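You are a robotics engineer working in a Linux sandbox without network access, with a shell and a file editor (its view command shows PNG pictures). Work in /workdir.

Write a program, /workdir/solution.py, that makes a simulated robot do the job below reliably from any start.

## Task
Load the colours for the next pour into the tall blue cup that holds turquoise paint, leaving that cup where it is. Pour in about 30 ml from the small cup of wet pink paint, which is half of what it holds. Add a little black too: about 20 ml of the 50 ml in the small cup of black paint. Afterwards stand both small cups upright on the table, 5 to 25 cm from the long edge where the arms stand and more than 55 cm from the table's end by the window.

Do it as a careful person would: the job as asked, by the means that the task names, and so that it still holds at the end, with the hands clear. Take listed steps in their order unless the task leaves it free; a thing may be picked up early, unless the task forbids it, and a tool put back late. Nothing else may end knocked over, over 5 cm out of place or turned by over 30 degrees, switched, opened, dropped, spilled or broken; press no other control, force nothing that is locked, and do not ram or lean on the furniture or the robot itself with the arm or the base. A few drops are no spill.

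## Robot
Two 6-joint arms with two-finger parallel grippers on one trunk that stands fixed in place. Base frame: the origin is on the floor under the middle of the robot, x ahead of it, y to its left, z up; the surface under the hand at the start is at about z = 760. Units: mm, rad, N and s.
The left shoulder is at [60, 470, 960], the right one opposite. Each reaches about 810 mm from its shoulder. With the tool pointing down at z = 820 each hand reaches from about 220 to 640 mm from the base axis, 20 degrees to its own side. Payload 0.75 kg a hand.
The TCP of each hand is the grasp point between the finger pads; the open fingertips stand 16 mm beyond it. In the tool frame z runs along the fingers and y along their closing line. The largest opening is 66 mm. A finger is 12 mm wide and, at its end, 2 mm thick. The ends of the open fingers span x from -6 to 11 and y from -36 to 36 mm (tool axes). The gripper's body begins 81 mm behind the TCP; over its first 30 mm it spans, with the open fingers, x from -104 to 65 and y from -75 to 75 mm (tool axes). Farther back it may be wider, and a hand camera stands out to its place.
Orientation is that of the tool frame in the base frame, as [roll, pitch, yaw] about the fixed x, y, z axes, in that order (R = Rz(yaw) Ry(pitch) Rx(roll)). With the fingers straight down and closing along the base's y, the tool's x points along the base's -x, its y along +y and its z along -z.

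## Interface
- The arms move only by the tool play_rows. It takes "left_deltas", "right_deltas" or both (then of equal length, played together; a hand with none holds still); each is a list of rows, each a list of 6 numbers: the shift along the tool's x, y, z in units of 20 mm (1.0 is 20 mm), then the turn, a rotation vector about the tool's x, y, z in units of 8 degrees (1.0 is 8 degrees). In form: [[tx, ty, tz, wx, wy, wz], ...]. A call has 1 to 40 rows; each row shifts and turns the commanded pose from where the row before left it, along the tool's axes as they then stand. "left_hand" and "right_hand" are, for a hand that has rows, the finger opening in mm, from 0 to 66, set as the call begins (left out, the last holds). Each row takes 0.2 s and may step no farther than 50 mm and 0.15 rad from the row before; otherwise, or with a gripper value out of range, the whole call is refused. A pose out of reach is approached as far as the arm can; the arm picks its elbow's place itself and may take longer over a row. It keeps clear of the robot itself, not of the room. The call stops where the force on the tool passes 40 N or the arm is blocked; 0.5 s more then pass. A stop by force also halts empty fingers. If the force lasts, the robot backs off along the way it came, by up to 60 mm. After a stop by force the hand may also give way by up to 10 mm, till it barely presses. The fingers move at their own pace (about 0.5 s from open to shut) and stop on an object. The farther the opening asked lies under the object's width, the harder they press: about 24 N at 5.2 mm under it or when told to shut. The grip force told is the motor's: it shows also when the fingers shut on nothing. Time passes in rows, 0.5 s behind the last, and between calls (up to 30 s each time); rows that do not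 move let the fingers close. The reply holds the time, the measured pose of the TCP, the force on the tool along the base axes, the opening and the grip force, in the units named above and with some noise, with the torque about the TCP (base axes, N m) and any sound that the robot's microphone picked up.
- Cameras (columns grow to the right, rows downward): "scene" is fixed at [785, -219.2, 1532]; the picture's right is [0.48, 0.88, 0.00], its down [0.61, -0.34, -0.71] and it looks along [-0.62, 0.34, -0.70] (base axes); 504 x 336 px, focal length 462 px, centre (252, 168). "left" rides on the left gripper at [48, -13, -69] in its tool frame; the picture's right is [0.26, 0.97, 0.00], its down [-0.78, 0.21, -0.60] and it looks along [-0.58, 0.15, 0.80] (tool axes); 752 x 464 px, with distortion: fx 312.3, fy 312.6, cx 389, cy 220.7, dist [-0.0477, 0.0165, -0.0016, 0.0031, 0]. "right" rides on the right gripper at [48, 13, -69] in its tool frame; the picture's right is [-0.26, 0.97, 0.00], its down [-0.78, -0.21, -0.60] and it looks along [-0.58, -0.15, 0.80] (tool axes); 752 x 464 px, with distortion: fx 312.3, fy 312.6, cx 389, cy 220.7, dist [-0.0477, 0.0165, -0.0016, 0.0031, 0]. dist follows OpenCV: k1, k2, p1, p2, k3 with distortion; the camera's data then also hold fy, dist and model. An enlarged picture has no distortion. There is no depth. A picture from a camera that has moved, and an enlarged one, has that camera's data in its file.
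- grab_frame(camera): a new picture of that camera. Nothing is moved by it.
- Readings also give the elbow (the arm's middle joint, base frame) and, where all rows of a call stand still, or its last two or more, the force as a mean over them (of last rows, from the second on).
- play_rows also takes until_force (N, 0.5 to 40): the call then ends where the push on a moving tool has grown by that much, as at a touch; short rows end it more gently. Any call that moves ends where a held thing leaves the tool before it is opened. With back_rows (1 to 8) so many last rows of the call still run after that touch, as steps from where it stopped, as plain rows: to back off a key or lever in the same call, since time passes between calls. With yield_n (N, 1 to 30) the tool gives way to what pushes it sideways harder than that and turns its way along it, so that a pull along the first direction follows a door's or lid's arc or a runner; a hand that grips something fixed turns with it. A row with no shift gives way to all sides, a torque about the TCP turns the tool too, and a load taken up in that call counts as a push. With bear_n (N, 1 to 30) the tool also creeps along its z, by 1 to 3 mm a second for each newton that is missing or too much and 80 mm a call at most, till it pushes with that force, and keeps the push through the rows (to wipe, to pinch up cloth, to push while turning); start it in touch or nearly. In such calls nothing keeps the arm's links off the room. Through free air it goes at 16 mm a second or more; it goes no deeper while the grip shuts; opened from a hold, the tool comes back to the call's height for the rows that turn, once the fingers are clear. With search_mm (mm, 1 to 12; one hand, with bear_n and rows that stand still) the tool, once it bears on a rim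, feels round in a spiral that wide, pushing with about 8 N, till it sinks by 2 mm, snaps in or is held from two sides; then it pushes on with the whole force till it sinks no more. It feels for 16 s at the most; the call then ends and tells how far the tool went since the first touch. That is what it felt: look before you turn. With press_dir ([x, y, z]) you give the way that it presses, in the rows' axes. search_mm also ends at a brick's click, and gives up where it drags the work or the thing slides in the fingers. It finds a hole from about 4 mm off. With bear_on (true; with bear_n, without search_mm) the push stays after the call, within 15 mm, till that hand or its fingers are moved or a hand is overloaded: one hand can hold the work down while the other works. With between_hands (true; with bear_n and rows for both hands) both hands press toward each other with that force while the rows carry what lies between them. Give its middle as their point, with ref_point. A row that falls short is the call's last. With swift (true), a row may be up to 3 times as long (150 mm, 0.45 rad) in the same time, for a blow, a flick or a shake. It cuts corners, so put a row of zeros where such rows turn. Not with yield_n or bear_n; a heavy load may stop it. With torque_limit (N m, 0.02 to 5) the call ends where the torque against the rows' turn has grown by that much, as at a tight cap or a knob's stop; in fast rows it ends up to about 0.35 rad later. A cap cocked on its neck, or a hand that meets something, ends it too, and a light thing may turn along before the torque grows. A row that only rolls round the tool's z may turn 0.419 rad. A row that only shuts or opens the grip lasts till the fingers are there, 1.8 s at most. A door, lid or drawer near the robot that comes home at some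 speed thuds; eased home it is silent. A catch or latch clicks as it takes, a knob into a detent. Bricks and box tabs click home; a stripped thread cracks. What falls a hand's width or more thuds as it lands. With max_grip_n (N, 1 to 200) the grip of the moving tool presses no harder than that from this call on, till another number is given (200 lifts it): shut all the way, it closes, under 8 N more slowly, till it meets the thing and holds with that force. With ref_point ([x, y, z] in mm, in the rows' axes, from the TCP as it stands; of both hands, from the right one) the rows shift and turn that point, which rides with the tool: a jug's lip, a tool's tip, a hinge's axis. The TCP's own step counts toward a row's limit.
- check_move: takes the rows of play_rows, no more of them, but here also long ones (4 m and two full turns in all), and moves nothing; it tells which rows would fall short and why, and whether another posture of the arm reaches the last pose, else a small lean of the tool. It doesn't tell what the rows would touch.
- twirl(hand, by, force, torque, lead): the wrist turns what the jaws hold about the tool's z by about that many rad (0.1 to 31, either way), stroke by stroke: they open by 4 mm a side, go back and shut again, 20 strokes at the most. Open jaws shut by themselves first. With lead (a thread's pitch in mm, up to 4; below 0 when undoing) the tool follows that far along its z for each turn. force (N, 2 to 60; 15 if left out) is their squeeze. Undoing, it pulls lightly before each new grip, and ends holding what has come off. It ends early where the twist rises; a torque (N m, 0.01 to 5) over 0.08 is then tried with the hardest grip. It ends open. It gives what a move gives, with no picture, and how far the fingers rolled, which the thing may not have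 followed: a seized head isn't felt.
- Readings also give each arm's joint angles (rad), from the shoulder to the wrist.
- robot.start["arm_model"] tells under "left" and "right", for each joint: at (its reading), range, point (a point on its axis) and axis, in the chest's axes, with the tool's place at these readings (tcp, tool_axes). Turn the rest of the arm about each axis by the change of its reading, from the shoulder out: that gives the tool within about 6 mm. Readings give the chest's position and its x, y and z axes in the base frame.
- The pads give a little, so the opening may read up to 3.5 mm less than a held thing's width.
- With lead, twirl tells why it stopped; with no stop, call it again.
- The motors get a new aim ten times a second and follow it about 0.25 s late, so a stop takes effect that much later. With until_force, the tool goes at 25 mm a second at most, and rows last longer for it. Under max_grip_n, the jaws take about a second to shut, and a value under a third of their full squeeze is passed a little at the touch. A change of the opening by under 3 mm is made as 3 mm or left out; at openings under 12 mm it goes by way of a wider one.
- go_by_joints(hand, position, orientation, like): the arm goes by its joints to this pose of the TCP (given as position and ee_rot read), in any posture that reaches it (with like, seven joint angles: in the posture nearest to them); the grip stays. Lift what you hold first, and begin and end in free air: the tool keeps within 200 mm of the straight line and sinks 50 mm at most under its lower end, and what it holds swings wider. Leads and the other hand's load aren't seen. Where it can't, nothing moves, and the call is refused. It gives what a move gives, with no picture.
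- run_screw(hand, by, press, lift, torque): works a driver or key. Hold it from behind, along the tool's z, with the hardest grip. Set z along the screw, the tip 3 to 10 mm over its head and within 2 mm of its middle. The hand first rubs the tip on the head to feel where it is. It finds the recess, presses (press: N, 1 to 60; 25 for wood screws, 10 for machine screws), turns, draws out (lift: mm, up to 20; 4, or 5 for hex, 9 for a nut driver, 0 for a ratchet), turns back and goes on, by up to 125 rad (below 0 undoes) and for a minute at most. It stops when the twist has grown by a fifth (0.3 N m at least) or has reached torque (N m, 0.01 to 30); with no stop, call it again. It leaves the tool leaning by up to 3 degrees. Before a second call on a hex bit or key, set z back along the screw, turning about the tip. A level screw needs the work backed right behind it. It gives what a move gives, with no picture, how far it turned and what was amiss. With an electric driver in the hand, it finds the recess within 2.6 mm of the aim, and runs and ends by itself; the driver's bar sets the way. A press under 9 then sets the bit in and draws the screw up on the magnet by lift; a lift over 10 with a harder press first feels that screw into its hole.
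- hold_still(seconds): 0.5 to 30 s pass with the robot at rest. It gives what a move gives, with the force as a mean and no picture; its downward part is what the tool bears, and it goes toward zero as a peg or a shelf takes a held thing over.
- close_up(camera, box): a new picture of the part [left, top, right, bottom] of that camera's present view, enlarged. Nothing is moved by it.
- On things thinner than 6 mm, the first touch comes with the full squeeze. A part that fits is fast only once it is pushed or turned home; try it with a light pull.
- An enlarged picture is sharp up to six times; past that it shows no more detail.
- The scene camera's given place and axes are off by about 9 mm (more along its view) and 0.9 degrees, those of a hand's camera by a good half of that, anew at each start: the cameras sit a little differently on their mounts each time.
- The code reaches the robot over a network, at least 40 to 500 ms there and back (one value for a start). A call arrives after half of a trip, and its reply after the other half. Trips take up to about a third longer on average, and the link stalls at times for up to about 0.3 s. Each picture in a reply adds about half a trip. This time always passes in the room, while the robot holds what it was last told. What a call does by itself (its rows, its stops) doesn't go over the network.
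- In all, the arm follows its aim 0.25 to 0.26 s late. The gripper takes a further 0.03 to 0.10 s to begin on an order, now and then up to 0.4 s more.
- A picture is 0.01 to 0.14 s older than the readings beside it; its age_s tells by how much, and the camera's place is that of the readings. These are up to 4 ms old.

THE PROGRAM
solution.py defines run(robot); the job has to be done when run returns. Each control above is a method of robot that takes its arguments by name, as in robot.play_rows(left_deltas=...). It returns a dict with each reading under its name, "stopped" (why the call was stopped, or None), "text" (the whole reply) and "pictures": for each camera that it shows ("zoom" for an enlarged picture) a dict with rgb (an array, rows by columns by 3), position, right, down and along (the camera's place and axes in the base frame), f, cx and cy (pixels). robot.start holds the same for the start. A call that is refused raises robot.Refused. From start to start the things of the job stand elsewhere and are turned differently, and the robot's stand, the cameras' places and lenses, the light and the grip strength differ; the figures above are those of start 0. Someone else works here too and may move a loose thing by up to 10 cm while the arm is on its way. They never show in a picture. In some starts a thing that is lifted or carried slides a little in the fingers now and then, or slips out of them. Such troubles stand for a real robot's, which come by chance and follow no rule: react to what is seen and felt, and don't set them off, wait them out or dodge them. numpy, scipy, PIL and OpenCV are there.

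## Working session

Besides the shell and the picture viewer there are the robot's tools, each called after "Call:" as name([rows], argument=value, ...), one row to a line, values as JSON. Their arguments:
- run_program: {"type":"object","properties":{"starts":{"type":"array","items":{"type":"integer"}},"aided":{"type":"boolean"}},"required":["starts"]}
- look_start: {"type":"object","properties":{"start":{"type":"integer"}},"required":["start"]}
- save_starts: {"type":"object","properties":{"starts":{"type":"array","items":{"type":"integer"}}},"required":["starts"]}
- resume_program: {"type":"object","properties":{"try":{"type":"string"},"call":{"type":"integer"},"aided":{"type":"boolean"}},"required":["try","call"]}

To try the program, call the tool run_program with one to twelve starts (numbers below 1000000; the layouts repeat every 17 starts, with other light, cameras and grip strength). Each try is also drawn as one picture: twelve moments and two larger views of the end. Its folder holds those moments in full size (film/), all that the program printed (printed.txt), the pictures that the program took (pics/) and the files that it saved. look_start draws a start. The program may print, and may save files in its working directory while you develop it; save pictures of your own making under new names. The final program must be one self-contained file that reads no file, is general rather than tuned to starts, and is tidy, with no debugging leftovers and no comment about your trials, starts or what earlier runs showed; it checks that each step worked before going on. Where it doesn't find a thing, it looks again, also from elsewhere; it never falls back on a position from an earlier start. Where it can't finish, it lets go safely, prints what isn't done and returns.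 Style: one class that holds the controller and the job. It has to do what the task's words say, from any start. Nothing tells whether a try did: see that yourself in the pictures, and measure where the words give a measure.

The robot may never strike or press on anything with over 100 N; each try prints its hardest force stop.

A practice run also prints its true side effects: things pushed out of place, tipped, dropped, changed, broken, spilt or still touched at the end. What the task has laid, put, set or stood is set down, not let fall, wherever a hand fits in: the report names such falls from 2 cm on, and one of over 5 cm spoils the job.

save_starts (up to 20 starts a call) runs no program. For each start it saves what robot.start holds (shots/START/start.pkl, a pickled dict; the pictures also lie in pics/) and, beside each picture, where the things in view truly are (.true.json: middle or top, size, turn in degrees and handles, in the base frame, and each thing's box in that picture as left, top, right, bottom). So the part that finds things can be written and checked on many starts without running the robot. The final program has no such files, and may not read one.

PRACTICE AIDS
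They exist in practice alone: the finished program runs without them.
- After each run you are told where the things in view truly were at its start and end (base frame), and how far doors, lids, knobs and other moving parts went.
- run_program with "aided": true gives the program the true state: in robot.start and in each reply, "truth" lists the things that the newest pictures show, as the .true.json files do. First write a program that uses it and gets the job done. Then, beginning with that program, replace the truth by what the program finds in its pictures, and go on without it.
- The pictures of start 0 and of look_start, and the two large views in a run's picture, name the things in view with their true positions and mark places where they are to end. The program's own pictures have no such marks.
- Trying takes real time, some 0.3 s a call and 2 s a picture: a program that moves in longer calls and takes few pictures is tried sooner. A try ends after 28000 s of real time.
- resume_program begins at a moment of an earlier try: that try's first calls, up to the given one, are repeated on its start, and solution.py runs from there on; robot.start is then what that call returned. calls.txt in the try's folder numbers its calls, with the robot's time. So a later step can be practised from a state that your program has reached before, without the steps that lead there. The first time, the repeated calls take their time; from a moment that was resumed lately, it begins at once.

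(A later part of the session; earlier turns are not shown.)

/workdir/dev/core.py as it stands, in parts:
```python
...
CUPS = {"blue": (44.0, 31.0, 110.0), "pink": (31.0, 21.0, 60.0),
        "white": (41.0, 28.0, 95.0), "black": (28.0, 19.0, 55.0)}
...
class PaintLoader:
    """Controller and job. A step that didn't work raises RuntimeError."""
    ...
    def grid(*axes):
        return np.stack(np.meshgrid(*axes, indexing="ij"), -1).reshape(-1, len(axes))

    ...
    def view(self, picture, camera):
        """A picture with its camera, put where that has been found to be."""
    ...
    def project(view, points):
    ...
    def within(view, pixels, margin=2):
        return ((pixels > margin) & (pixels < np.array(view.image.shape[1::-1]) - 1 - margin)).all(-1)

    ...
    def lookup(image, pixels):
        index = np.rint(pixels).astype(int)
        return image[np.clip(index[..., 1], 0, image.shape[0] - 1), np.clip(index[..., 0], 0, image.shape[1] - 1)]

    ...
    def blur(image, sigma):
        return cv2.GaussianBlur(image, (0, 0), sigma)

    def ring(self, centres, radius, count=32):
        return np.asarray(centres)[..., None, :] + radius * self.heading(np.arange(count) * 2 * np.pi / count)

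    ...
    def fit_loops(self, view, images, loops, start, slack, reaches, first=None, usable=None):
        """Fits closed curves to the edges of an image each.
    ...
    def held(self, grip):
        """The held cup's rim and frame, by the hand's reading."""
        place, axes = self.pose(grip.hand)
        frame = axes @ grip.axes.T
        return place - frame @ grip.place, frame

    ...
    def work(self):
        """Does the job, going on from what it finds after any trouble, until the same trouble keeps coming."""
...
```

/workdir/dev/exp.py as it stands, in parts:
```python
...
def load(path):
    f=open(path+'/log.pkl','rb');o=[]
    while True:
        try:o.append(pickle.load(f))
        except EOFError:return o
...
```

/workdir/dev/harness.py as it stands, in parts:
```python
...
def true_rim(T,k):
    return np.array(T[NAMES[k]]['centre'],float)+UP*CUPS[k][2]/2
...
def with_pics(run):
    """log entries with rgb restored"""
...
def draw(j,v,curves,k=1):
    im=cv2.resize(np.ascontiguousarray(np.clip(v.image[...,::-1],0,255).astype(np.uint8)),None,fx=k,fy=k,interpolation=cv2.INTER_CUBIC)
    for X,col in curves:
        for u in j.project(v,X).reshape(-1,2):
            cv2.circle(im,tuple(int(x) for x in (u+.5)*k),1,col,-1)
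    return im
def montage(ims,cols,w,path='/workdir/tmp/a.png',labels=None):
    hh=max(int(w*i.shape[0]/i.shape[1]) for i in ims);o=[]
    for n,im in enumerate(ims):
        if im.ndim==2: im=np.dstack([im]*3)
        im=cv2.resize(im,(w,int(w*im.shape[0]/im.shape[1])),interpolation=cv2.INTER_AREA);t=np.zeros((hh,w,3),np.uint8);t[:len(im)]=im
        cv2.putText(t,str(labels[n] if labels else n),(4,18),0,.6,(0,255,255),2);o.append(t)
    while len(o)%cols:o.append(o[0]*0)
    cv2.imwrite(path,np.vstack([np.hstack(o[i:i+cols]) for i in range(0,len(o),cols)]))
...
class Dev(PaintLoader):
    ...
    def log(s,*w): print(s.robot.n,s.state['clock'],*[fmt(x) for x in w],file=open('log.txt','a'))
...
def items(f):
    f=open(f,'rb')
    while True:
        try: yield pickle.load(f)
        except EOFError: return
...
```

```bash
cd /workdir; for s in 6 15 7; do echo == $s; grep -E "JOLT|blue|shift|scene|plan|DROP" runs/018_start$s/log.txt; cat runs/018_start$s/printed.txt; done
```

```text
== 6
13 22.0 JOLT pink [12.6 60.5  0. ]
13 22.0 plan pink False left 1 1.01 [-90. -90.   0.]
17 32.2 plan pink False left 1 1.01 [-90. -90.   0.]
29 48.9 shift [ 0.    0.   -0.44]
32 54.8 DROP
42 73.3 scene blue 0.85 [-1.71 -1.71  0.  ]
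42 73.3 scene pink 0.91 [ 1.71 -0.5   0.  ]
42 73.3 scene black 0.96 [-2. -0.  0.]
42 73.3 plan pink False left 1 1.01 [-90. -90.   0.]
55 93.0 shift [ 1.3 -4.  -1. ]
74 126.6 scene blue 0.85 [1.43 1.43 0.  ]
74 126.6 scene pink 0.93 [-2.7  1.7 -0. ]
74 126.6 scene black 0.96 [-2.  0.  0.]
74 126.6 plan pink True right 1 0.81 [ 30.   0. -45.]
91 149.3 shift [  8.3 -11.6   0.1]
95 158.4 JOLT blue [-43.6  56.9   0. ]
97 161.2 blue [ 46.3 -64.2  -4. ] err [  7.3 -14.5  -3.4]
97 161.2 shift [  8.3 -11.6   0.1]
99 163.4 blue [ 3.9  1.9 -3.6] err [ 11.2 -12.5  -3.1]
99 163.4 shift [  8.3 -11.6   0.1]
106 176.4 tilt - read 52.2 true 53 off blue [-9.1 12.9  3.1]
112 200.6 scene blue 0.70 [-4.9  1.4  0. ]
112 200.6 scene black 0.96 [-2.  2.  0.]
113 200.6 scene blue 0.71 [-4.9  7.7  0. ]
113 200.6 scene black 0.97 [-2.  2.  0.]
115 204.9 blue [-0.5  0.3 -4.3] err [ 10.8 -12.2  -3.7]
115 204.9 shift [ 12.7 -18.9   0.1]
116 204.9 scene blue 0.93 [ 1.43 -1.71  0.  ]
116 204.9 scene black 1.01 [-2. -2.  0.]
123 218.6 tilt - read 58.9 true 60 off blue [-9.9 14.5  1.8]
129 243.4 scene blue 0.74 [ 1.4 -4.9  0. ]
129 243.4 scene black 0.96 [-2.  2.  0.]
143 270.6 JOLT black [-69.8  20.7   0. ]
143 270.6 plan black True right 1 0.94 [ -5.  -5. -45.]
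146 274.0 plan black True right 1 0.94 [ -5.  -5. -45.]
161 292.1 shift [ 12.7 -18.9   0.6]
165 300.8 JOLT blue [ -0.5 -61.    0. ]
167 302.3 blue [-0.  62.4 -9.4] err [ 10.3 -10.8  -8.4]
167 302.3 shift [11.2 48.4  0.6]
169 304.2 blue [-6.8 -2.2 -5.1] err [  3.4 -12.9  -4.1]
169 304.2 shift [ 4.4 46.2  0.6]
176 316.5 tilt - read 48.3 true 47 off blue [-0.4 13.   1. ]
182 340.3 scene blue 0.77 [-1.7 61.1  0. ]
182 340.3 scene pink 0.39 [23.9 -9.4  0. ]
183 340.3 scene blue 0.79 [-1.7 61.1  0. ]
183 340.3 scene pink 0.38 [23.9 -9.4  0. ]
185 343.9 blue [ 0.  -0.8 -5.9] err [  3.5 -13.8  -4.9]
185 343.9 shift [ 4.5 45.4  0.6]
186 343.9 scene blue 0.93 [-1.7 61.1  0. ]
186 343.9 scene pink 0.92 [ 6.1 -7.1  0. ]
193 357.4 tilt - read 54.9 true 53 off blue [  0.7 -48.2   3.4]
199 381.5 scene blue 0.96 [-1.7  4.6  0. ]
199 381.5 scene pink 0.46 [ 23.9 -40.4   0. ]
204 391.7 tilt - read 56.7 true 55 off blue [  0.5 -48.1   3.7]
210 415.8 scene blue 0.96 [-1.71  1.43  0.  ]
210 415.8 scene pink 0.47 [ 23.9 -40.4  -0. ]
225 443.2 scene blue 0.93 [1.43 1.43 0.  ]
225 443.2 scene pink 0.91 [ 3.9 -4.9  0. ]
225 443.2 scene black 0.95 [-6. 62. -0.]
225 443.2 plan black False right 1 1.01 [0. 0. 0.]
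234 454.4 scene blue 0.92 [-1.71 -1.71  0.  ]
234 454.4 scene pink 0.91 [-0.5 -0.5  0. ]
234 454.4 scene black 0.96 [ 2. -2.  0.]
Trouble: the pink cup has slipped out of the fingers.
The pink cup holds 43 of its 60 ml.
The pink cup holds 31 of its 60 ml.
The black cup holds 38 of its 48 ml.
The black cup holds 31 of its 48 ml.
The black cup holds 28 of its 48 ml.
Trouble: the black cup isn't where it was.
Poured 29 ml of pink paint.
Poured 20 ml of black paint.
== 15
14 23.0 JOLT pink [-52.   83.4   0. ]
14 23.0 plan pink True left 1 0.88 [-100.  -75.  -15.]
18 31.2 plan pink True left 1 0.88 [-85. -75. -15.]
33 49.7 shift [ 0.   0.  -1.8]
36 56.4 DROP
46 76.1 scene blue 0.96 [1.43 1.43 0.  ]
46 76.1 scene pink 0.90 [-0.5 -2.7  0. ]
46 76.1 scene black 1.00 [2. 0. 0.]
46 76.1 plan pink True left 1 0.52 [55. 40.  0.]
61 97.1 shift [5.1 4.8 4.1]
65 105.8 JOLT blue [-57.8  37.5   0. ]
67 107.8 blue [ 55.3 -44.   -5.7] err [ 7.8 -3.9  0.1]
67 107.8 shift [5.1 4.8 4.1]
69 110.3 blue [-3.6  1.3 -2.6] err [ 4.2 -2.6  3.2]
69 110.3 shift [5.1 4.8 4.1]
76 123.2 tilt - read 52.4 true 51 off blue [ -1.7   5.1 -11.9]
86 173.0 scene blue 0.76 [4.6 4.6 0. ]
86 173.0 scene black 0.99 [ 0. -2.  0.]
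87 173.0 scene blue 0.76 [4.6 4.6 0. ]
87 173.0 scene black 0.99 [ 0. -2.  0.]
89 177.5 blue [ 0.4  0.2 -2.7] err [ 4.6 -2.4  3.2]
89 177.5 shift [1.  0.4 4.1]
90 177.5 scene blue 0.95 [1.43 1.43 0.  ]
90 177.5 scene black 1.00 [ 0. -2.  0.]
97 192.2 tilt - read 61.2 true 60 off blue [ -4.5   4.4 -14.6]
103 217.3 scene blue 0.77 [1.43 1.43 0.  ]
103 217.3 scene black 0.99 [ 2. -2.  0.]
108 228.4 tilt - read 62.3 true 61 off blue [ -3.9   4.3 -14.6]
114 253.2 scene blue 0.76 [ 1.43 -1.71  0.  ]
114 253.2 scene black 0.99 [ 0. -2.  0.]
128 281.0 JOLT black [ 41.1 -20.3   0. ]
128 281.0 plan black False right 1 1.03 [105. 105.   0.]
144 306.4 shift [ 1.   0.4 -4.9]
163 342.5 scene blue 0.94 [1.43 1.43 0.  ]
163 342.5 scene pink 0.95 [-4.9 -0.5  0. ]
163 342.5 scene black 0.93 [12.  6.  0.]
163 342.5 plan black True left 1 0.92 [-35.  10.  15.]
180 367.6 shift [ -9.3  -4.1 -12.7]
184 376.9 JOLT blue [-32.8  35.    0. ]
186 380.7 blue [ 48.  -28.9  10.2] err [ 9.5 -0.7 -0.7]
186 380.7 shift [ 37.3 -34.4 -12.7]
188 383.0 blue [0.3 0.6 8.4] err [ 9.8 -0.1 -2.4]
188 383.0 shift [ 37.5 -33.8 -12.7]
195 396.0 tilt - read 47.8 true 49 off blue [-9.4  1.8  3.1]
201 419.9 scene blue 0.76 [ 32.9 -36.3   0. ]
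201 419.9 scene pink 0.94 [-4.9 -0.5  0. ]
202 419.9 scene blue 0.76 [ 32.9 -36.3   0. ]
202 419.9 scene pink 0.94 [-4.9 -0.5  0. ]
204 423.9 blue [ 0.6 -0.5  7.8] err [10.3 -0.6 -3.1]
204 423.9 shift [ 38.1 -34.3 -12.7]
205 423.9 scene blue 0.94 [ 32.9 -36.3   0. ]
205 423.9 scene pink 0.94 [-4.9 -0.5  0. ]
212 437.5 tilt - read 53.0 true 54 off blue [-43.5  36.2   1.1]
218 461.7 scene blue 0.87 [1.43 1.43 0.  ]
218 461.7 scene pink 0.94 [-4.9 -0.5  0. ]
234 492.0 scene blue 0.92 [-1.71 -1.71  0.  ]
234 492.0 scene pink 0.95 [-4.9 -0.5  0. ]
234 492.0 scene black 0.96 [ 46. -32.   0.]
Trouble: the pink cup has slipped out of the fingers.
The pink cup holds 47 of its 59 ml.
The pink cup holds 31 of its 59 ml.
The pink cup holds 27 of its 59 ml.
The black cup holds 37 of its 49 ml.
The black cup holds 30 of its 49 ml.
Poured 31 ml of pink paint.
Poured 19 ml of black paint.
== 7
14 23.0 JOLT pink [ 61.7 -78.    0. ]
14 23.0 plan pink True left 1 1.01 [ -75. -110.  -15.]
18 31.0 plan pink True left 1 1.00 [30. 30. 15.]
30 47.6 shift [0.  0.  1.5]
33 54.5 DROP
43 75.5 scene blue 0.94 [1.43 1.43 0.  ]
43 75.5 scene pink 0.91 [ 1.71 -0.5   0.  ]
43 75.5 scene black 0.89 [0. 2. 0.]
43 75.5 plan pink True left 1 1.01 [30. 30. 15.]
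55 92.4 shift [10.  12.3  2.9]
59 101.2 JOLT blue [ 41.9 -17.6   0. ]
61 103.5 blue None
63 105.4 blue [-52.8  15.9   1. ] err [-6.8  4.7  2.5]
63 105.4 shift [-44.3  26.7   2.9]
65 107.3 blue [ 0.9 -1.4 -2.3] err [-5.8  3.3 -0.9]
65 107.3 shift [-43.3  25.3   2.9]
72 119.7 tilt - read 52.5 true 51 off blue [ 6.1 -3.3 -0.9]
82 168.8 scene blue 0.67 [-42.6  17.1   0. ]
82 168.8 scene black 0.89 [0. 2. 0.]
83 168.8 scene blue 0.67 [-39.4  17.1   0. ]
83 168.8 scene black 0.89 [0. 2. 0.]
85 173.1 blue [-0.2 -0.5 -2.5] err [-6.1  2.8 -1.1]
85 173.1 shift [-43.6  24.8   2.9]
86 173.1 scene blue 0.94 [-42.6  17.1   0. ]
86 173.1 scene black 0.89 [0. 2. 0.]
93 186.8 tilt - read 62.2 true 61 off blue [ 48.6 -19.9  -0.4]
99 211.5 scene blue 0.93 [-1.71  1.43  0.  ]
99 211.5 scene black 0.90 [0. 2. 0.]
113 239.7 JOLT black [ 66.1 -25.8   0. ]
113 239.7 plan black True left 1 0.91 [-95. -95. -15.]
125 257.6 shift [-43.6  24.8   4.7]
129 267.0 JOLT blue [-33.1  34.4   0. ]
131 270.9 blue [ 25.1 -27.7   0.1] err [-56.6  26.6   3.2]
131 270.9 shift [-16.8  -4.3   4.7]
133 272.8 blue [ 53.6 -24.    2.9] err [-3.   2.6  6.1]
133 272.8 shift [ 36.8 -28.3   4.7]
135 275.0 blue [ 4.4 -0.6 -1.5] err [1.32 1.97 1.66]
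135 275.0 shift [ 41.1 -29.    4.7]
142 287.3 tilt - read 48.0 true 47 off blue [-1.8 -0.4 -4.2]
152 335.8 scene blue 0.67 [ 36.  -36.3   0. ]
152 335.8 scene pink 0.38 [-58.1  15.    0. ]
153 335.8 scene blue 0.67 [ 36.  -36.3   0. ]
153 335.8 scene pink 0.38 [-53.6  12.8   0. ]
155 339.6 blue [ 0.9 -0.3 -3.5] err [ 2.2  1.7 -0.3]
155 339.6 shift [ 42.  -29.3   4.7]
156 339.6 scene blue 0.94 [ 36.  -36.3   0. ]
156 339.6 scene pink 0.40 [-47.   10.6   0. ]
158 342.4 blue [-37.   37.3   0.1] err [1.2 2.6 3.3]
158 342.4 shift [5.  8.  4.7]
159 342.4 scene blue 0.95 [-1.71  1.43  0.  ]
159 342.4 scene pink 0.39 [-44.8  19.4   0. ]
161 345.2 blue [ 0.5 -1.3 -2.6] err [1.74 1.39 0.55]
161 345.2 shift [7.3 5.3 4.7]
162 345.2 scene blue 0.94 [ 1.43 -1.71  0.  ]
162 345.2 scene pink 0.45 [-44.8  12.8   0. ]
169 358.2 tilt - read 55.7 true 55 off blue [-2.2  0.4 -5. ]
175 382.3 scene blue 0.69 [ 1.43 -1.71  0.  ]
175 382.3 scene pink 0.44 [-51.4  10.6   0. ]
191 413.2 scene blue 0.94 [ 1.43 -1.71  0.  ]
191 413.2 scene pink 0.94 [-51.4  15.    0. ]
191 413.2 scene black 0.86 [ 0. -4.  0.]
Trouble: the pink cup has slipped out of the fingers.
The pink cup holds 49 of its 59 ml.
The pink cup holds 30 of its 59 ml.
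The black cup holds 40 of its 49 ml.
The black cup holds 29 of its 49 ml.
Poured 29 ml of pink paint.
Poured 19 ml of black paint.
```

```bash
cd /workdir; cat > tmp/w1.py <<'E'
import sys;sys.path.insert(0,'/workdir/dev')
from harness import *
L=with_pics('018_start7')
ims=[];lab=[]
for n,name,kw,d in L:
    if n in (61,63,65,69,131,133,135,139,155,166) and 'pictures' in d:
        for c,p in d['pictures'].items():
            ims.append(p['rgb'][...,::-1].copy());lab.append(f'{n} {c}')
montage(ims,3,560,labels=lab)
print([(n,name) for n,name,kw,d in L if 59<n<75 or 129<n<145])
E
python3 tmp/w1.py
```

```text
[(60, 'play_rows'), (61, 'grab_frame'), (62, 'play_rows'), (63, 'grab_frame'), (64, 'play_rows'), (65, 'grab_frame'), (66, 'play_rows'), (67, 'grab_frame'), (68, 'play_rows'), (69, 'grab_frame'), (70, 'play_rows'), (71, 'hold_still'), (72, 'grab_frame'), (73, 'play_rows'), (74, 'hold_still'), (130, 'play_rows'), (131, 'grab_frame'), (132, 'play_rows'), (133, 'grab_frame'), (134, 'play_rows'), (135, 'grab_frame'), (136, 'play_rows'), (137, 'grab_frame'), (138, 'play_rows'), (139, 'grab_frame'), (140, 'play_rows'), (141, 'hold_still'), (142, 'grab_frame'), (143, 'play_rows'), (144, 'hold_still')]
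```

View /workdir/tmp/a.png

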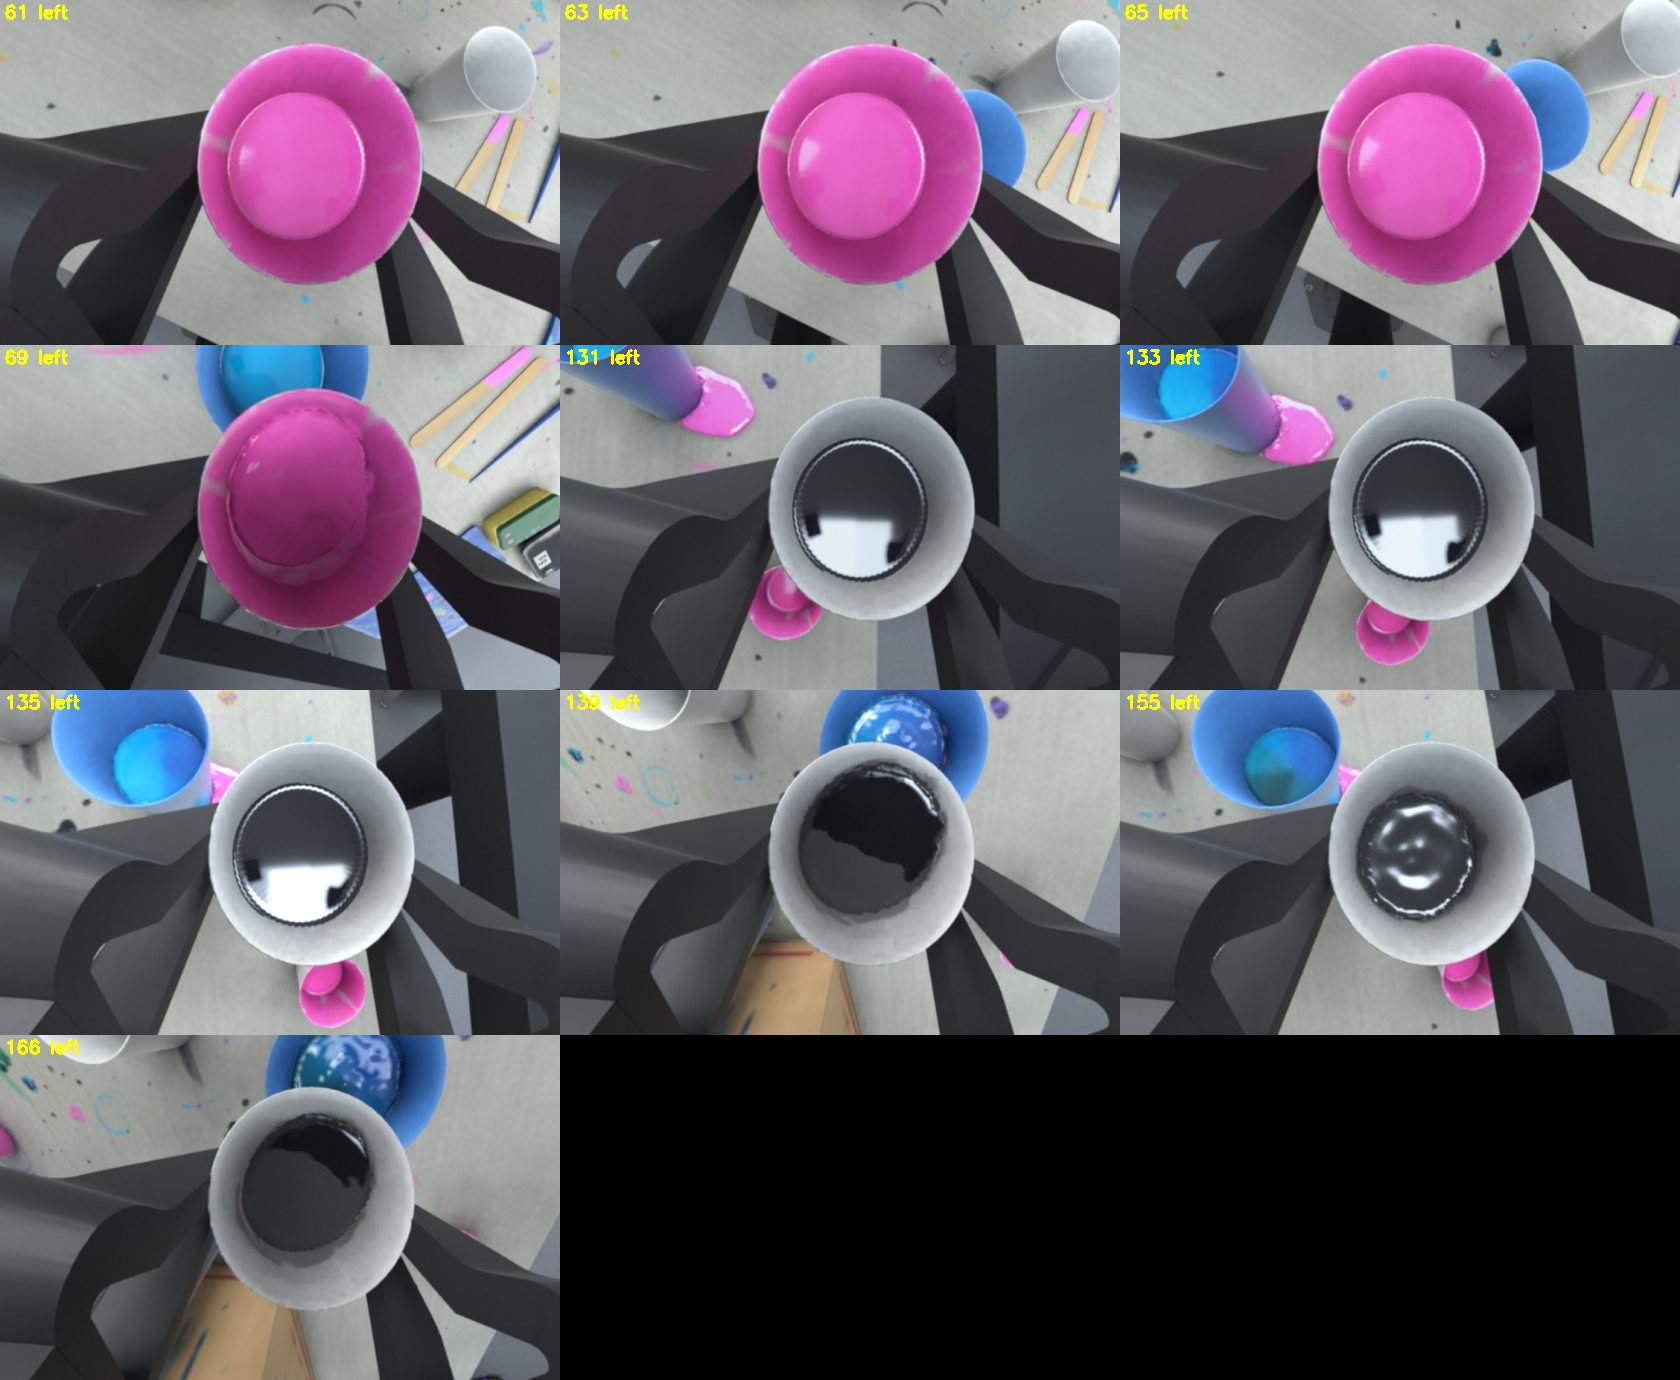

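```bash
cd /workdir; cat dev/exp.py | head -50; cat dev/ed.py; cp dev/core.py old/core_018.py; ls runs/018_start7 | head -20
```

```text
import pickle,numpy as np
from kin import *
np.set_printoptions(precision=1,suppress=True,linewidth=200)
class Log:
    def __init__(s,robot):
        s.r=robot;s.start=robot.start;s.Refused=robot.Refused;s.n=0;s.f=open('log.pkl','wb');s.put('start',{},robot.start)
    def put(s,name,kw,r):
        d={k:v for k,v in r.items() if k!='pictures'};d['pictures']={c:{k:v for k,v in p.items() if k!='rgb'} for c,p in r.get('pictures',{}).items()}
        pickle.dump((s.n,name,kw,d),s.f);s.f.flush()
    def __getattr__(s,name):
        def call(**kw):
            s.n+=1;r=getattr(s.r,name)(**kw);s.put(name,kw,r);return r
        return call
def load(path):
    f=open(path+'/log.pkl','rb');o=[]
    while True:
        try:o.append(pickle.load(f))
        except EOFError:return o
class Exp:
    def __init__(s,robot):
        s.robot=Log(robot);s.st=dict(robot.start);s.cmd={h:s.pose(h) for h in SH};s.T={}
        s.note(robot.start)
    def note(s,r):
        s.st.update(r)
        for t in r.get('truth',[]): s.T[t['name']]={k:t.get(k) for k in t if k not in ('name','size','box','foot_top_z')}
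        if r.get('stopped'): print('STOP',r['stopped'])
        if 'out of reach' in r['text']: raise SystemExit([l for l in r['text'].split('\n') if 'out of reach' in l])
        return r
    def pose(s,h): return np.array(s.st[h+'_position']),Rot.from_euler('xyz',s.st[h+'_ee_rot']).as_matrix()
    def joints(s,h,P,R,br):
        q,_=ik(h,P,R,br)
        s.note(s.robot.go_by_joints(hand=h,position=list(map(float,P)),orientation=list(map(float,Rot.from_matrix(R).as_euler('xyz'))),like=like(h,q)))
        s.cmd[h]=(P,R);s.rep(h,P,R)
    def rep(s,h,P,R):
        p,r=s.pose(h);print(s.robot.n,s.st['clock'],'err',p-P,np.degrees(Rot.from_matrix(r@R.T).as_rotvec()),'F',s.st[h+'_ft_force'],s.st[h+'_width'],s.st[h+'_gripper_force'])
    def go(s,h,poses,mm=20,deg=5,still=0,**kw):
        rows=[];p,r=s.cmd[h]
        for P,R in poses:
            w=Rot.from_matrix(r.T@R).as_rotvec();n=max(1,int(np.ceil(max(np.linalg.norm(P-p)/mm,np.degrees(np.linalg.norm(w))/deg))))
            d=(P-p)/n
            for k in range(n):
                rows.append([float(v) for v in (*(r.T@d/20),*(np.degrees(w/n)/8))]);r=r@Rot.from_rotvec(w/n).as_matrix()
            p,r=P,R
        rows+=[[0.]*6]*still
        for k in range(0,len(rows),40): s.note(s.robot.play_rows(**{h+'_deltas':rows[k:k+40]},**kw))
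        s.cmd[h]=(p,r);s.rep(h,p,r)
    def shot(s,c): return s.note(s.robot.grab_frame(camera=c))['pictures'][c]
    def zoom(s,c,box): return s.note(s.robot.close_up(camera=c,box=[int(v) for v in box]))['pictures']['zoom']
    def scene_zoom(s,P,mm):
        c=s.robot.start['pictures']['scene'];d=P-c['position'];z=d@c['along'];u=c['cx']+c['f']*d@c['right']/z;v=c['cy']+c['f']*d@c['down']/z;k=mm*c['f']/z
def sub(path,a,b,n=1):
    path='/workdir/dev/'+path;s=open(path).read();assert s.count(a)>=1,(path,a);open(path,'w').write(s.replace(a,b) if n==0 else s.replace(a,b,n))
def between(path,a,b,new):
    path='/workdir/dev/'+path;s=open(path).read();i=s.index(a);k=s.index(b,i) if b else len(s);open(path,'w').write(s[:i]+new+s[k:])
calls.txt
cups.pkl
film
film.png
log.pkl
log.txt
pics
printed.txt
solution.py
```

```bash
cd /workdir; cat > tmp/w2.py <<'E'
import sys,os;sys.path.insert(0,'/workdir/dev')
from harness import *
class Replay:
    class Refused(Exception): pass
    def __init__(s,run):
        s.L=with_pics(run);s.start=s.L[0][3];s.i=0;s.n=0
    def __getattr__(s,name):
        def call(**kw):
            s.n+=1
            if s.L[s.i+1][0]!=s.n: raise s.Refused('x')
            s.i+=1;n,nm,k,d=s.L[s.i]
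            if nm!=name: raise SystemExit(f'diverged {n} {nm} {name}')
            return d
        return call
out=[]
def mk(base):
  class R(base):
    def fit_rim(s,view,kind,rim,frame,span,oval=0.):
        if span==6:
            b=PaintLoader.blue_beside(s,s.grip,view)
            pickle.dump((sys.argv[1],s.robot.n,SimpleNamespace(**{**vars(view),'image':view.image.astype(np.uint8)}),s.grip,s.held(s.grip),s.rims['blue'].copy(),true_rim(s.T,'blue'),'tip'),F)
            print(sys.argv[1],s.robot.n,kind,None if b is None else (b-s.rims['blue'],'err',b-true_rim(s.T,'blue')),'belief err',s.rims['blue']-true_rim(s.T,'blue'),flush=True)
        return super().fit_rim(view,kind,rim,frame,span,oval)
    def blue_beside(s,g,view):
        pickle.dump((sys.argv[1],s.robot.n,SimpleNamespace(**{**vars(view),'image':view.image.astype(np.uint8)}),s.grip,s.held(s.grip),s.rims['blue'].copy(),true_rim(s.T,'blue'),'peek'),F)
        return super().blue_beside(g,view)
  return R
run=sys.argv[1];os.makedirs('/workdir/tmp/rp/'+run,exist_ok=True);os.chdir('/workdir/tmp/rp/'+run);F=open('blue.pkl','wb')
mk(Fake if run.startswith('018') else Dev)(Replay('/workdir/runs/'+run)).work()
E
ls runs | grep -E "^018|^017" | xargs -P2 -n1 sh -c 'OMP_NUM_THREADS=1 timeout 280 python3 tmp/w2.py $0 2>&1 | grep -E "^01|diverged|Error"'
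```

```text
diverged 15 go_by_joints grab_frame
diverged 15 go_by_joints grab_frame
diverged 15 go_by_joints grab_frame
diverged 15 go_by_joints grab_frame
diverged 15 go_by_joints grab_frame
diverged 15 go_by_joints grab_frame
018_start12 76 pink (array([-5.6,  1.8,  1.7]), 'err', array([-6.4, -2.4,  2.7])) belief err [-0.9 -4.2  1. ]
018_start12 93 pink (array([-7.7,  2.1,  1.3]), 'err', array([-8.1, -2.2,  2.3])) belief err [-0.4 -4.3  1. ]
018_start12 110 pink (array([-8.1,  2.3,  1. ]), 'err', array([-8.6, -2. ,  2. ])) belief err [-0.5 -4.3  1. ]
018_start12 202 black (array([0.6, 1.9, 1.4]), 'err', array([ 2. ,  2.7, -2.1])) belief err [ 1.4  0.8 -3.5]
018_start12 223 black (array([-0. ,  2.7,  2.1]), 'err', array([ 1.8,  3. , -1.4])) belief err [ 1.8  0.3 -3.5]
018_start12 240 black (array([0.1, 3.5, 2.3]), 'err', array([ 1.4,  3.3, -1.2])) belief err [ 1.3 -0.2 -3.5]
018_start15 73 pink (array([-4.4,  6.2, -9.9]), 'err', array([-0.2,  3.6, -4. ])) belief err [ 4.2 -2.6  5.9]
018_start15 94 pink (array([ -6.4,   6.5, -10.8]), 'err', array([-1.7,  4.1, -5. ])) belief err [ 4.6 -2.4  5.9]
018_start15 105 pink (array([ -7.6,   6.4, -12.4]), 'err', array([-3. ,  4. , -6.5])) belief err [ 4.6 -2.4  5.9]
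018_start15 192 black (array([-10.7,   7. ,  -0.2]), 'err', array([ -1. ,   6.8, -11.1])) belief err [  9.8  -0.1 -10.9]
018_start15 209 black (array([-44.6,  38.2,  -6.2]), 'err', array([ -1.4,   1.3, -17.1])) belief err [ 43.2 -36.9 -10.9]
018_start16 67 pink (array([11.7,  3.8,  5.8]), 'err', array([  1.4, -10.6,   1.3])) belief err [-10.3 -14.5  -4.5]
018_start16 84 pink (array([13.4,  4.6,  7.3]), 'err', array([ 3.2, -9.8,  2.8])) belief err [-10.2 -14.5  -4.5]
018_start16 142 black (array([-9.6, -8.4, -0.7]), 'err', array([-2.8, -3.6,  2.4])) belief err [6.8 4.8 3.1]
018_start16 159 black (array([-12. ,  -9.3,  -2.1]), 'err', array([-5.4, -4.5,  1. ])) belief err [6.6 4.9 3.1]
018_start2 69 pink (array([ 5.4,  0.9, -0.3]), 'err', array([-2.3, -3.3, -1.4])) belief err [-7.7 -4.1 -1.1]
018_start2 88 pink (array([ 6.3,  0.8, -0.1]), 'err', array([-1.7, -3.5, -1.2])) belief err [-8.1 -4.4 -1.1]
018_start2 159 black (array([ -0.9, -10.1,  -1.8]), 'err', array([ 0.7, -1.4,  0.3])) belief err [1.6 8.6 2.1]
018_start2 176 black (array([ -3.3, -10.9,  -2.8]), 'err', array([-1. , -2.3, -0.8])) belief err [2.3 8.6 2.1]
018_start5 68 pink (array([10.6,  5.6,  0.5]), 'err', array([ 2.5, -7.6, -0. ])) belief err [ -8.1 -13.2  -0.5]
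018_start5 175 black (array([-1.8, -1.1,  3.5]), 'err', array([-5.6,  2.3, -2.7])) belief err [-3.8  3.3 -6.2]
018_start5 196 black (array([-3.7, -1. ,  3.5]), 'err', array([-6.2,  1.6, -2.6])) belief err [-2.5  2.6 -6.2]
018_start6 103 pink (array([-12.5,   7.4,   1.6]), 'err', array([-1.3, -5.1,  2.2])) belief err [ 11.2 -12.5   0.6]
018_start6 120 pink (array([-12.8,   7.2,   2.2]), 'err', array([-2. , -5. ,  2.7])) belief err [ 10.8 -12.2   0.6]
018_start6 173 black (array([-8.3,  7.8, -2.4]), 'err', array([-4.9, -5.1, -1.4])) belief err [  3.4 -12.9   1. ]
018_start6 190 black (array([ -9.5, -53.4,   6.8]), 'err', array([-7.7, -6. ,  7.8])) belief err [ 1.8 47.4  1. ]
018_start6 201 black (array([ -9.3, -53.5,   7.5]), 'err', array([-7.5, -6.1,  8.5])) belief err [ 1.8 47.4  1. ]
018_start7 69 pink None belief err [-5.8  3.3  1.4]
018_start7 90 pink (array([ 43.1, -20.1,  -3.3]), 'err', array([-5.5, -0.1, -1.9])) belief err [-48.6  20.    1.4]
018_start7 139 black (array([-0.1,  3. , -4.2]), 'err', array([ 1.2,  5. , -1. ])) belief err [1.3 2.  3.2]
018_start7 166 black (array([-0.6,  3.8, -4.1]), 'err', array([ 1.2,  5.2, -0.9])) belief err [1.7 1.4 3.2]
018_start9 70 pink None belief err [-7.2  5.4  0.3]
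018_start9 87 pink (array([ 4.7, -4.8,  0.8]), 'err', array([-3.1,  1.4,  1.1])) belief err [-7.8  6.2  0.3]
018_start9 175 black (array([-5.2, -5.4, -3.1]), 'err', array([2.1, 1.8, 0.5])) belief err [7.2 7.1 3.6]
018_start9 186 black (array([-6. , -5.6, -4.3]), 'err', array([ 1.2,  1.5, -0.7])) belief err [7.2 7.1 3.6]
```

```bash
cd /workdir; cat > tmp/w3.py <<'E'
import sys,os;sys.path.insert(0,'/workdir/dev')
from harness import *
s=PaintLoader.__new__(PaintLoader)
ims=[];lab=[]
for f in sorted(glob.glob('/workdir/tmp/rp/*/blue.pkl')):
  for run,n,view,grip,(rim,frame),known,true,what in items(f):
        view.image=view.image.astype(np.float32)
        outline = s.project(view, rim + s.ring(np.zeros(3), CUPS[grip.kind][0] + 1.5) @ frame.T)
        free = cv2.fillPoly(np.ones(view.image.shape[:2], np.uint8), [np.int32(outline)], 0)
        tint, radius = s.tint(view, "blue"), CUPS["blue"][0]
        middles = known + s.grid(*[np.arange(-120, 121, 2.5)] * 2, [0])
        inner, outer = (s.project(view, s.ring(middles, radius + off, 72)) for off in (-3, 3))
        shown = np.all([s.within(view, pixels) & s.lookup(free, pixels) for pixels in (inner, outer)], 0)
        arc = ((s.lookup(tint, inner) - s.lookup(tint, outer)) * shown).mean(-1)
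        b=arc.argmax()
        values, hits = s.fit_loops(view, [s.blur(view.image, 1.0)], lambda x: [s.ring(x, radius, 144)],middles[b], np.array([5, 5, 1.5]), (6, 4, 2), usable=free)
        inner,outer=(s.project(view, s.ring(values, radius + off, 72)) for off in (-3, 3))
        sh=np.all([s.within(view, pixels) & s.lookup(free, pixels) for pixels in (inner, outer)], 0)>0
        print(run,n,what,'arc %.2f hits %.2f shown %.2f inner %.2f outer %.2f'%(arc.max(),hits[0],sh.mean(),s.lookup(tint,inner)[sh].mean(),s.lookup(tint,outer)[sh].mean()),'err %.0f'%np.hypot(*(values-true)[:2]))
        if min(arc.max(),hits[0])<0.2 or np.hypot(*(values-true)[:2])>20:
            ims.append(draw(s,view,[(s.ring(values,radius,72),(0,255,255))]));lab.append(f'{run[4:]} {n} {what}')
montage(ims,4,450,labels=lab)
E
python3 tmp/w3.py
```

```text
018_start12 70 peek arc 0.53 hits 0.49 shown 0.61 inner 0.80 outer 0.00 err 4
018_start12 72 peek arc 0.67 hits 1.00 shown 0.65 inner 1.00 outer 0.00 err 4
018_start12 76 tip arc 0.32 hits 0.44 shown 0.31 inner 1.00 outer 0.00 err 7
018_start12 88 peek arc 0.62 hits 0.99 shown 0.72 inner 1.00 outer 0.00 err 4
018_start12 93 tip arc 0.32 hits 0.46 shown 0.31 inner 1.00 outer 0.00 err 8
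018_start12 105 peek arc 0.68 hits 0.98 shown 0.69 inner 1.00 outer 0.00 err 4
018_start12 110 tip arc 0.32 hits 0.48 shown 0.29 inner 1.00 outer 0.00 err 9
018_start12 197 peek arc 0.47 hits 0.99 shown 0.64 inner 1.00 outer 0.26 err 2
018_start12 202 tip arc 0.32 hits 0.45 shown 0.31 inner 1.00 outer 0.00 err 3
018_start12 218 peek arc 0.53 hits 0.89 shown 0.61 inner 0.98 outer 0.02 err 2
018_start12 223 tip arc 0.29 hits 0.44 shown 0.29 inner 1.00 outer 0.00 err 3
018_start12 235 peek arc 0.58 hits 0.85 shown 0.58 inner 1.00 outer 0.00 err 1
018_start12 240 tip arc 0.28 hits 0.45 shown 0.26 inner 1.00 outer 0.00 err 4
018_start15 67 peek arc 0.79 hits 0.97 shown 1.00 inner 1.00 outer 0.22 err 9
018_start15 69 peek arc 0.62 hits 0.62 shown 0.62 inner 1.00 outer 0.00 err 5
018_start15 73 tip arc 0.21 hits 0.38 shown 0.22 inner 1.00 outer 0.00 err 4
018_start15 89 peek arc 0.64 hits 0.63 shown 0.62 inner 1.00 outer 0.00 err 5
018_start15 94 tip arc 0.21 hits 0.38 shown 0.22 inner 1.00 outer 0.00 err 4
018_start15 105 tip arc 0.19 hits 0.39 shown 0.24 inner 1.00 outer 0.00 err 5
018_start15 186 peek arc 0.57 hits 1.00 shown 1.00 inner 1.00 outer 0.14 err 10
018_start15 188 peek arc 0.53 hits 0.66 shown 0.71 inner 1.00 outer 0.02 err 10
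018_start15 192 tip arc 0.21 hits 0.32 shown 0.32 inner 1.00 outer 0.35 err 7
018_start15 204 peek arc 0.53 hits 0.61 shown 0.68 inner 1.00 outer 0.04 err 10
018_start15 209 tip arc 0.26 hits 0.40 shown 0.51 inner 0.65 outer 0.27 err 2
018_start16 61 peek arc 0.57 hits 0.62 shown 0.86 inner 0.65 outer 0.00 err 20
018_start16 63 peek arc 0.69 hits 0.72 shown 0.71 inner 1.00 outer 0.04 err 18
018_start16 67 tip arc 0.29 hits 0.47 shown 0.26 inner 1.00 outer 0.00 err 11
018_start16 79 peek arc 0.62 hits 0.65 shown 0.64 inner 1.00 outer 0.02 err 18
018_start16 84 tip arc 0.25 hits 0.45 shown 0.26 inner 1.00 outer 0.00 err 10
018_start16 134 peek arc 0.04 hits 0.25 shown 0.67 inner 0.00 outer 0.00 err 219
018_start16 136 peek arc 0.29 hits 0.31 shown 0.46 inner 0.61 outer 0.06 err 5
018_start16 138 peek arc 0.75 hits 0.95 shown 0.75 inner 0.98 outer 0.00 err 8
018_start16 142 tip arc 0.36 hits 0.54 shown 0.35 inner 1.00 outer 0.00 err 5
018_start16 154 peek arc 0.74 hits 0.97 shown 0.74 inner 0.98 outer 0.02 err 8
018_start16 159 tip arc 0.35 hits 0.58 shown 0.35 inner 1.00 outer 0.00 err 7
018_start2 63 peek arc 0.58 hits 0.60 shown 0.60 inner 1.00 outer 0.00 err 11
018_start2 65 peek arc 0.61 hits 0.60 shown 0.61 inner 1.00 outer 0.00 err 9
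018_start2 69 tip arc 0.32 hits 0.48 shown 0.29 inner 1.00 outer 0.00 err 4
018_start2 83 peek arc 0.60 hits 0.60 shown 0.61 inner 1.00 outer 0.00 err 9
018_start2 88 tip arc 0.29 hits 0.49 shown 0.29 inner 1.00 outer 0.00 err 4
018_start2 153 peek arc 0.47 hits 0.48 shown 0.44 inner 1.00 outer 0.00 err 8
018_start2 155 peek arc 0.64 hits 0.62 shown 0.68 inner 0.92 outer 0.04 err 9
018_start2 159 tip arc 0.35 hits 0.54 shown 0.33 inner 1.00 outer 0.00 err 2
018_start2 171 peek arc 0.69 hits 0.66 shown 0.69 inner 0.98 outer 0.00 err 9
018_start2 176 tip arc 0.31 hits 0.52 shown 0.31 inner 1.00 outer 0.00 err 3
018_start5 62 peek arc 0.89 hits 0.99 shown 1.00 inner 1.00 outer 0.12 err 19
018_start5 64 peek arc 0.64 hits 0.63 shown 0.61 inner 1.00 outer 0.00 err 16
018_start5 68 tip arc 0.21 hits 0.32 shown 0.21 inner 1.00 outer 0.00 err 8
018_start5 119 peek arc 0.64 hits 0.98 shown 0.61 inner 1.00 outer 0.00 err 8
018_start5 121 peek arc 0.50 hits 0.51 shown 0.58 inner 0.86 outer 0.00 err 13
018_start5 123 peek arc 0.76 hits 0.74 shown 0.88 inner 1.00 outer 0.00 err 7
018_start5 125 peek arc 0.51 hits 0.52 shown 0.60 inner 0.81 outer 0.00 err 13
018_start5 127 peek arc 0.78 hits 0.86 shown 0.89 inner 1.00 outer 0.00 err 5
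018_start5 129 peek arc 0.49 hits 0.51 shown 0.60 inner 0.79 outer 0.00 err 14
018_start5 170 peek arc 1.00 hits 0.78 shown 1.00 inner 1.00 outer 0.00 err 5
018_start5 175 tip arc 0.46 hits 0.54 shown 0.42 inner 1.00 outer 0.00 err 6
018_start5 191 peek arc 0.92 hits 0.88 shown 0.93 inner 1.00 outer 0.00 err 4
018_start5 196 tip arc 0.40 hits 0.52 shown 0.39 inner 1.00 outer 0.00 err 6
018_start6 97 peek arc 0.47 hits 0.62 shown 0.50 inner 1.00 outer 0.03 err 16
018_start6 99 peek arc 0.65 hits 0.65 shown 0.65 inner 1.00 outer 0.00 err 17
018_start6 103 tip arc 0.36 hits 0.45 shown 0.39 inner 0.86 outer 0.00 err 5
018_start6 115 peek arc 0.57 hits 0.56 shown 0.57 inner 1.00 outer 0.00 err 16
018_start6 120 tip arc 0.35 hits 0.47 shown 0.36 inner 0.88 outer 0.00 err 5
018_start6 167 peek arc 0.76 hits 0.96 shown 1.00 inner 1.00 outer 0.21 err 15
018_start6 169 peek arc 0.60 hits 0.62 shown 0.62 inner 1.00 outer 0.00 err 13
018_start6 173 tip arc 0.38 hits 0.49 shown 0.46 inner 0.85 outer 0.00 err 7
018_start6 185 peek arc 0.60 hits 0.63 shown 0.62 inner 1.00 outer 0.00 err 14
018_start6 190 tip arc 0.39 hits 0.62 shown 0.36 inner 1.00 outer 0.00 err 10
018_start6 201 tip arc 0.39 hits 0.58 shown 0.35 inner 1.00 outer 0.00 err 10
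018_start7 61 peek arc 0.10 hits 0.49 shown 1.00 inner 0.11 outer 0.06 err 116
018_start7 63 peek arc 0.43 hits 0.42 shown 0.51 inner 0.81 outer 0.00 err 8
018_start7 65 peek arc 0.57 hits 0.56 shown 0.57 inner 1.00 outer 0.00 err 7
018_start7 69 tip arc 0.22 hits 0.14 shown 0.21 inner 1.00 outer 0.00 err 5
018_start7 85 peek arc 0.51 hits 0.51 shown 0.50 inner 1.00 outer 0.00 err 7
018_start7 90 tip arc 0.28 hits 0.45 shown 0.28 inner 1.00 outer 0.00 err 5
018_start7 131 peek arc 0.17 hits 0.41 shown 0.47 inner 0.47 outer 0.15 err 63
018_start7 133 peek arc 0.26 hits 0.53 shown 0.31 inner 1.00 outer 0.23 err 4
018_start7 135 peek arc 0.71 hits 0.99 shown 0.68 inner 1.00 outer 0.00 err 2
018_start7 139 tip arc 0.28 hits 0.40 shown 0.26 inner 1.00 outer 0.00 err 5
018_start7 155 peek arc 0.72 hits 0.89 shown 0.72 inner 1.00 outer 0.00 err 3
018_start7 158 peek arc 0.46 hits 0.49 shown 0.67 inner 0.65 outer 0.00 err 3
018_start7 161 peek arc 0.71 hits 0.93 shown 0.68 inner 1.00 outer 0.00 err 2
018_start7 166 tip arc 0.26 hits 0.40 shown 0.26 inner 1.00 outer 0.00 err 5
018_start9 64 peek arc 0.19 hits 0.25 shown 0.56 inner 0.32 outer 0.00 err 8
018_start9 66 peek arc 0.50 hits 0.52 shown 0.56 inner 0.95 outer 0.03 err 9
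018_start9 70 tip arc 0.14 hits 0.25 shown 0.12 inner 1.00 outer 0.00 err 4
018_start9 82 peek arc 0.46 hits 0.49 shown 0.50 inner 0.97 outer 0.00 err 10
018_start9 87 tip arc 0.15 hits 0.24 shown 0.14 inner 1.00 outer 0.00 err 3
018_start9 170 peek arc 0.57 hits 0.74 shown 0.67 inner 0.83 outer 0.02 err 10
018_start9 175 tip arc 0.28 hits 0.44 shown 0.28 inner 1.00 outer 0.00 err 3
018_start9 186 tip arc 0.28 hits 0.46 shown 0.28 inner 1.00 outer 0.00 err 2
```

View /workdir/tmp/a.png

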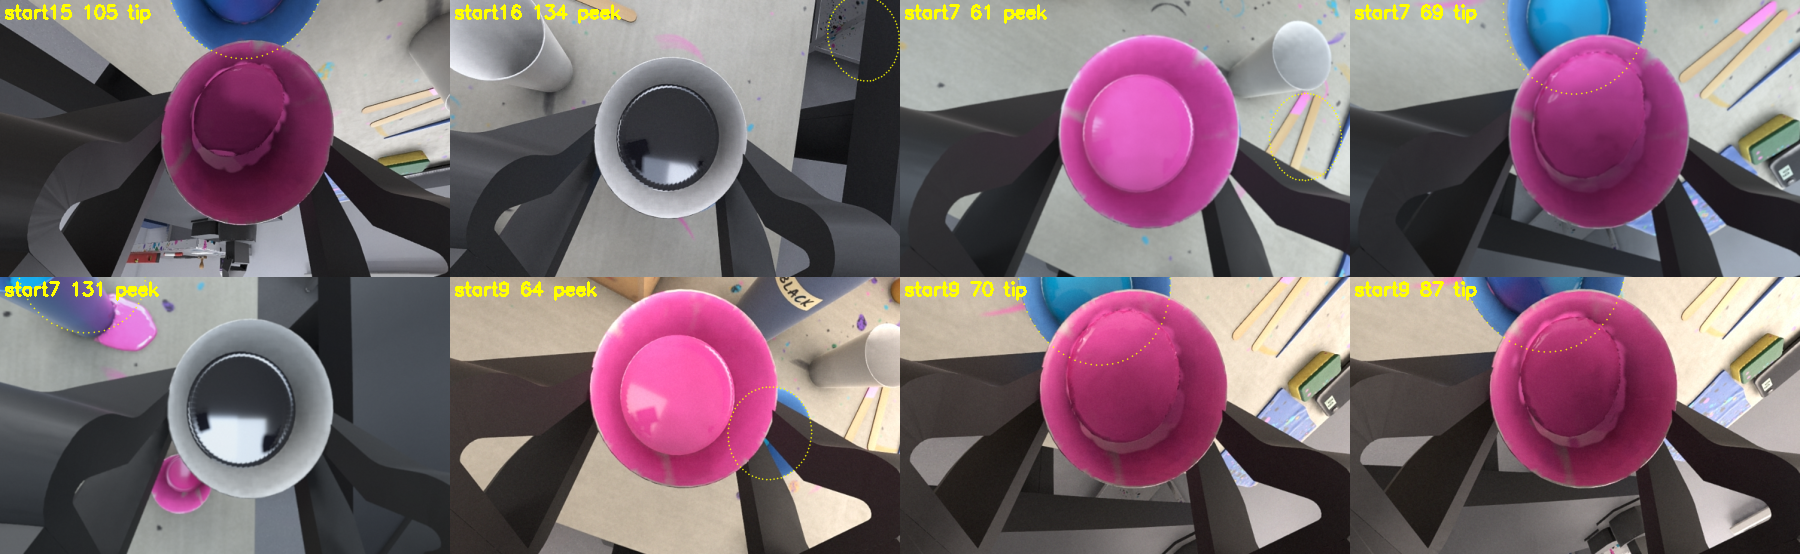

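```bash
cd /workdir; cat > tmp/w4.py <<'E'
import sys,os;sys.path.insert(0,'/workdir/dev')
from harness import *
s=PaintLoader.__new__(PaintLoader)
res=[]
for run in sorted(glob.glob('/workdir/runs/0*_start*')):
    if int(run.split('/')[-1][:3])<8 or not os.path.exists(run+'/log.pkl'): continue
    L=load(run);fs=[f for f in sorted(glob.glob(run+'/pics/*.png')) if not f.split('/')[-1].startswith('000')];i=0
    for k,(n,name,kw,d) in enumerate(L):
        for c,p in d['pictures'].items():
            if n==0: continue
            f=fs[i];i+=1
            if name=='grab_frame' and c!='scene' and k+2<len(L) and L[k+2][1]=='hold_still' and L[k+2][2].get('seconds')==2.0 and L[k+1][1]=='play_rows':
                im=cv2.imread(f);v=SimpleNamespace(image=im[...,::-1].astype(np.float32))
                t=s.tint(v,'blue');res.append((t[:200,150:650].sum(),run.split('/')[-1],n,f))
res.sort();print(len(res),[int(r[0]) for r in res][:60])
montage([cv2.imread(r[3]) for r in res[:24]],6,310,labels=[f'{r[1]} {r[2]}' for r in res[:24]])
E
python3 tmp/w4.py
```

```text
179 [0, 0, 0, 0, 0, 25, 57, 64, 69, 88, 120, 161, 231, 573, 5167, 5259, 5279, 5329, 5709, 5741, 7276, 7457, 7509, 7581, 9234, 9458, 9535, 10782, 10951, 11492, 11650, 11811, 11851, 11932, 12890, 12903, 12934, 13217, 13460, 13899, 13984, 13991, 14090, 14193, 14236, 14345, 14364, 14390, 14471, 14765, 15084, 15121, 15263, 15319, 15443, 15533, 15634, 15832, 16010, 16151]
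```

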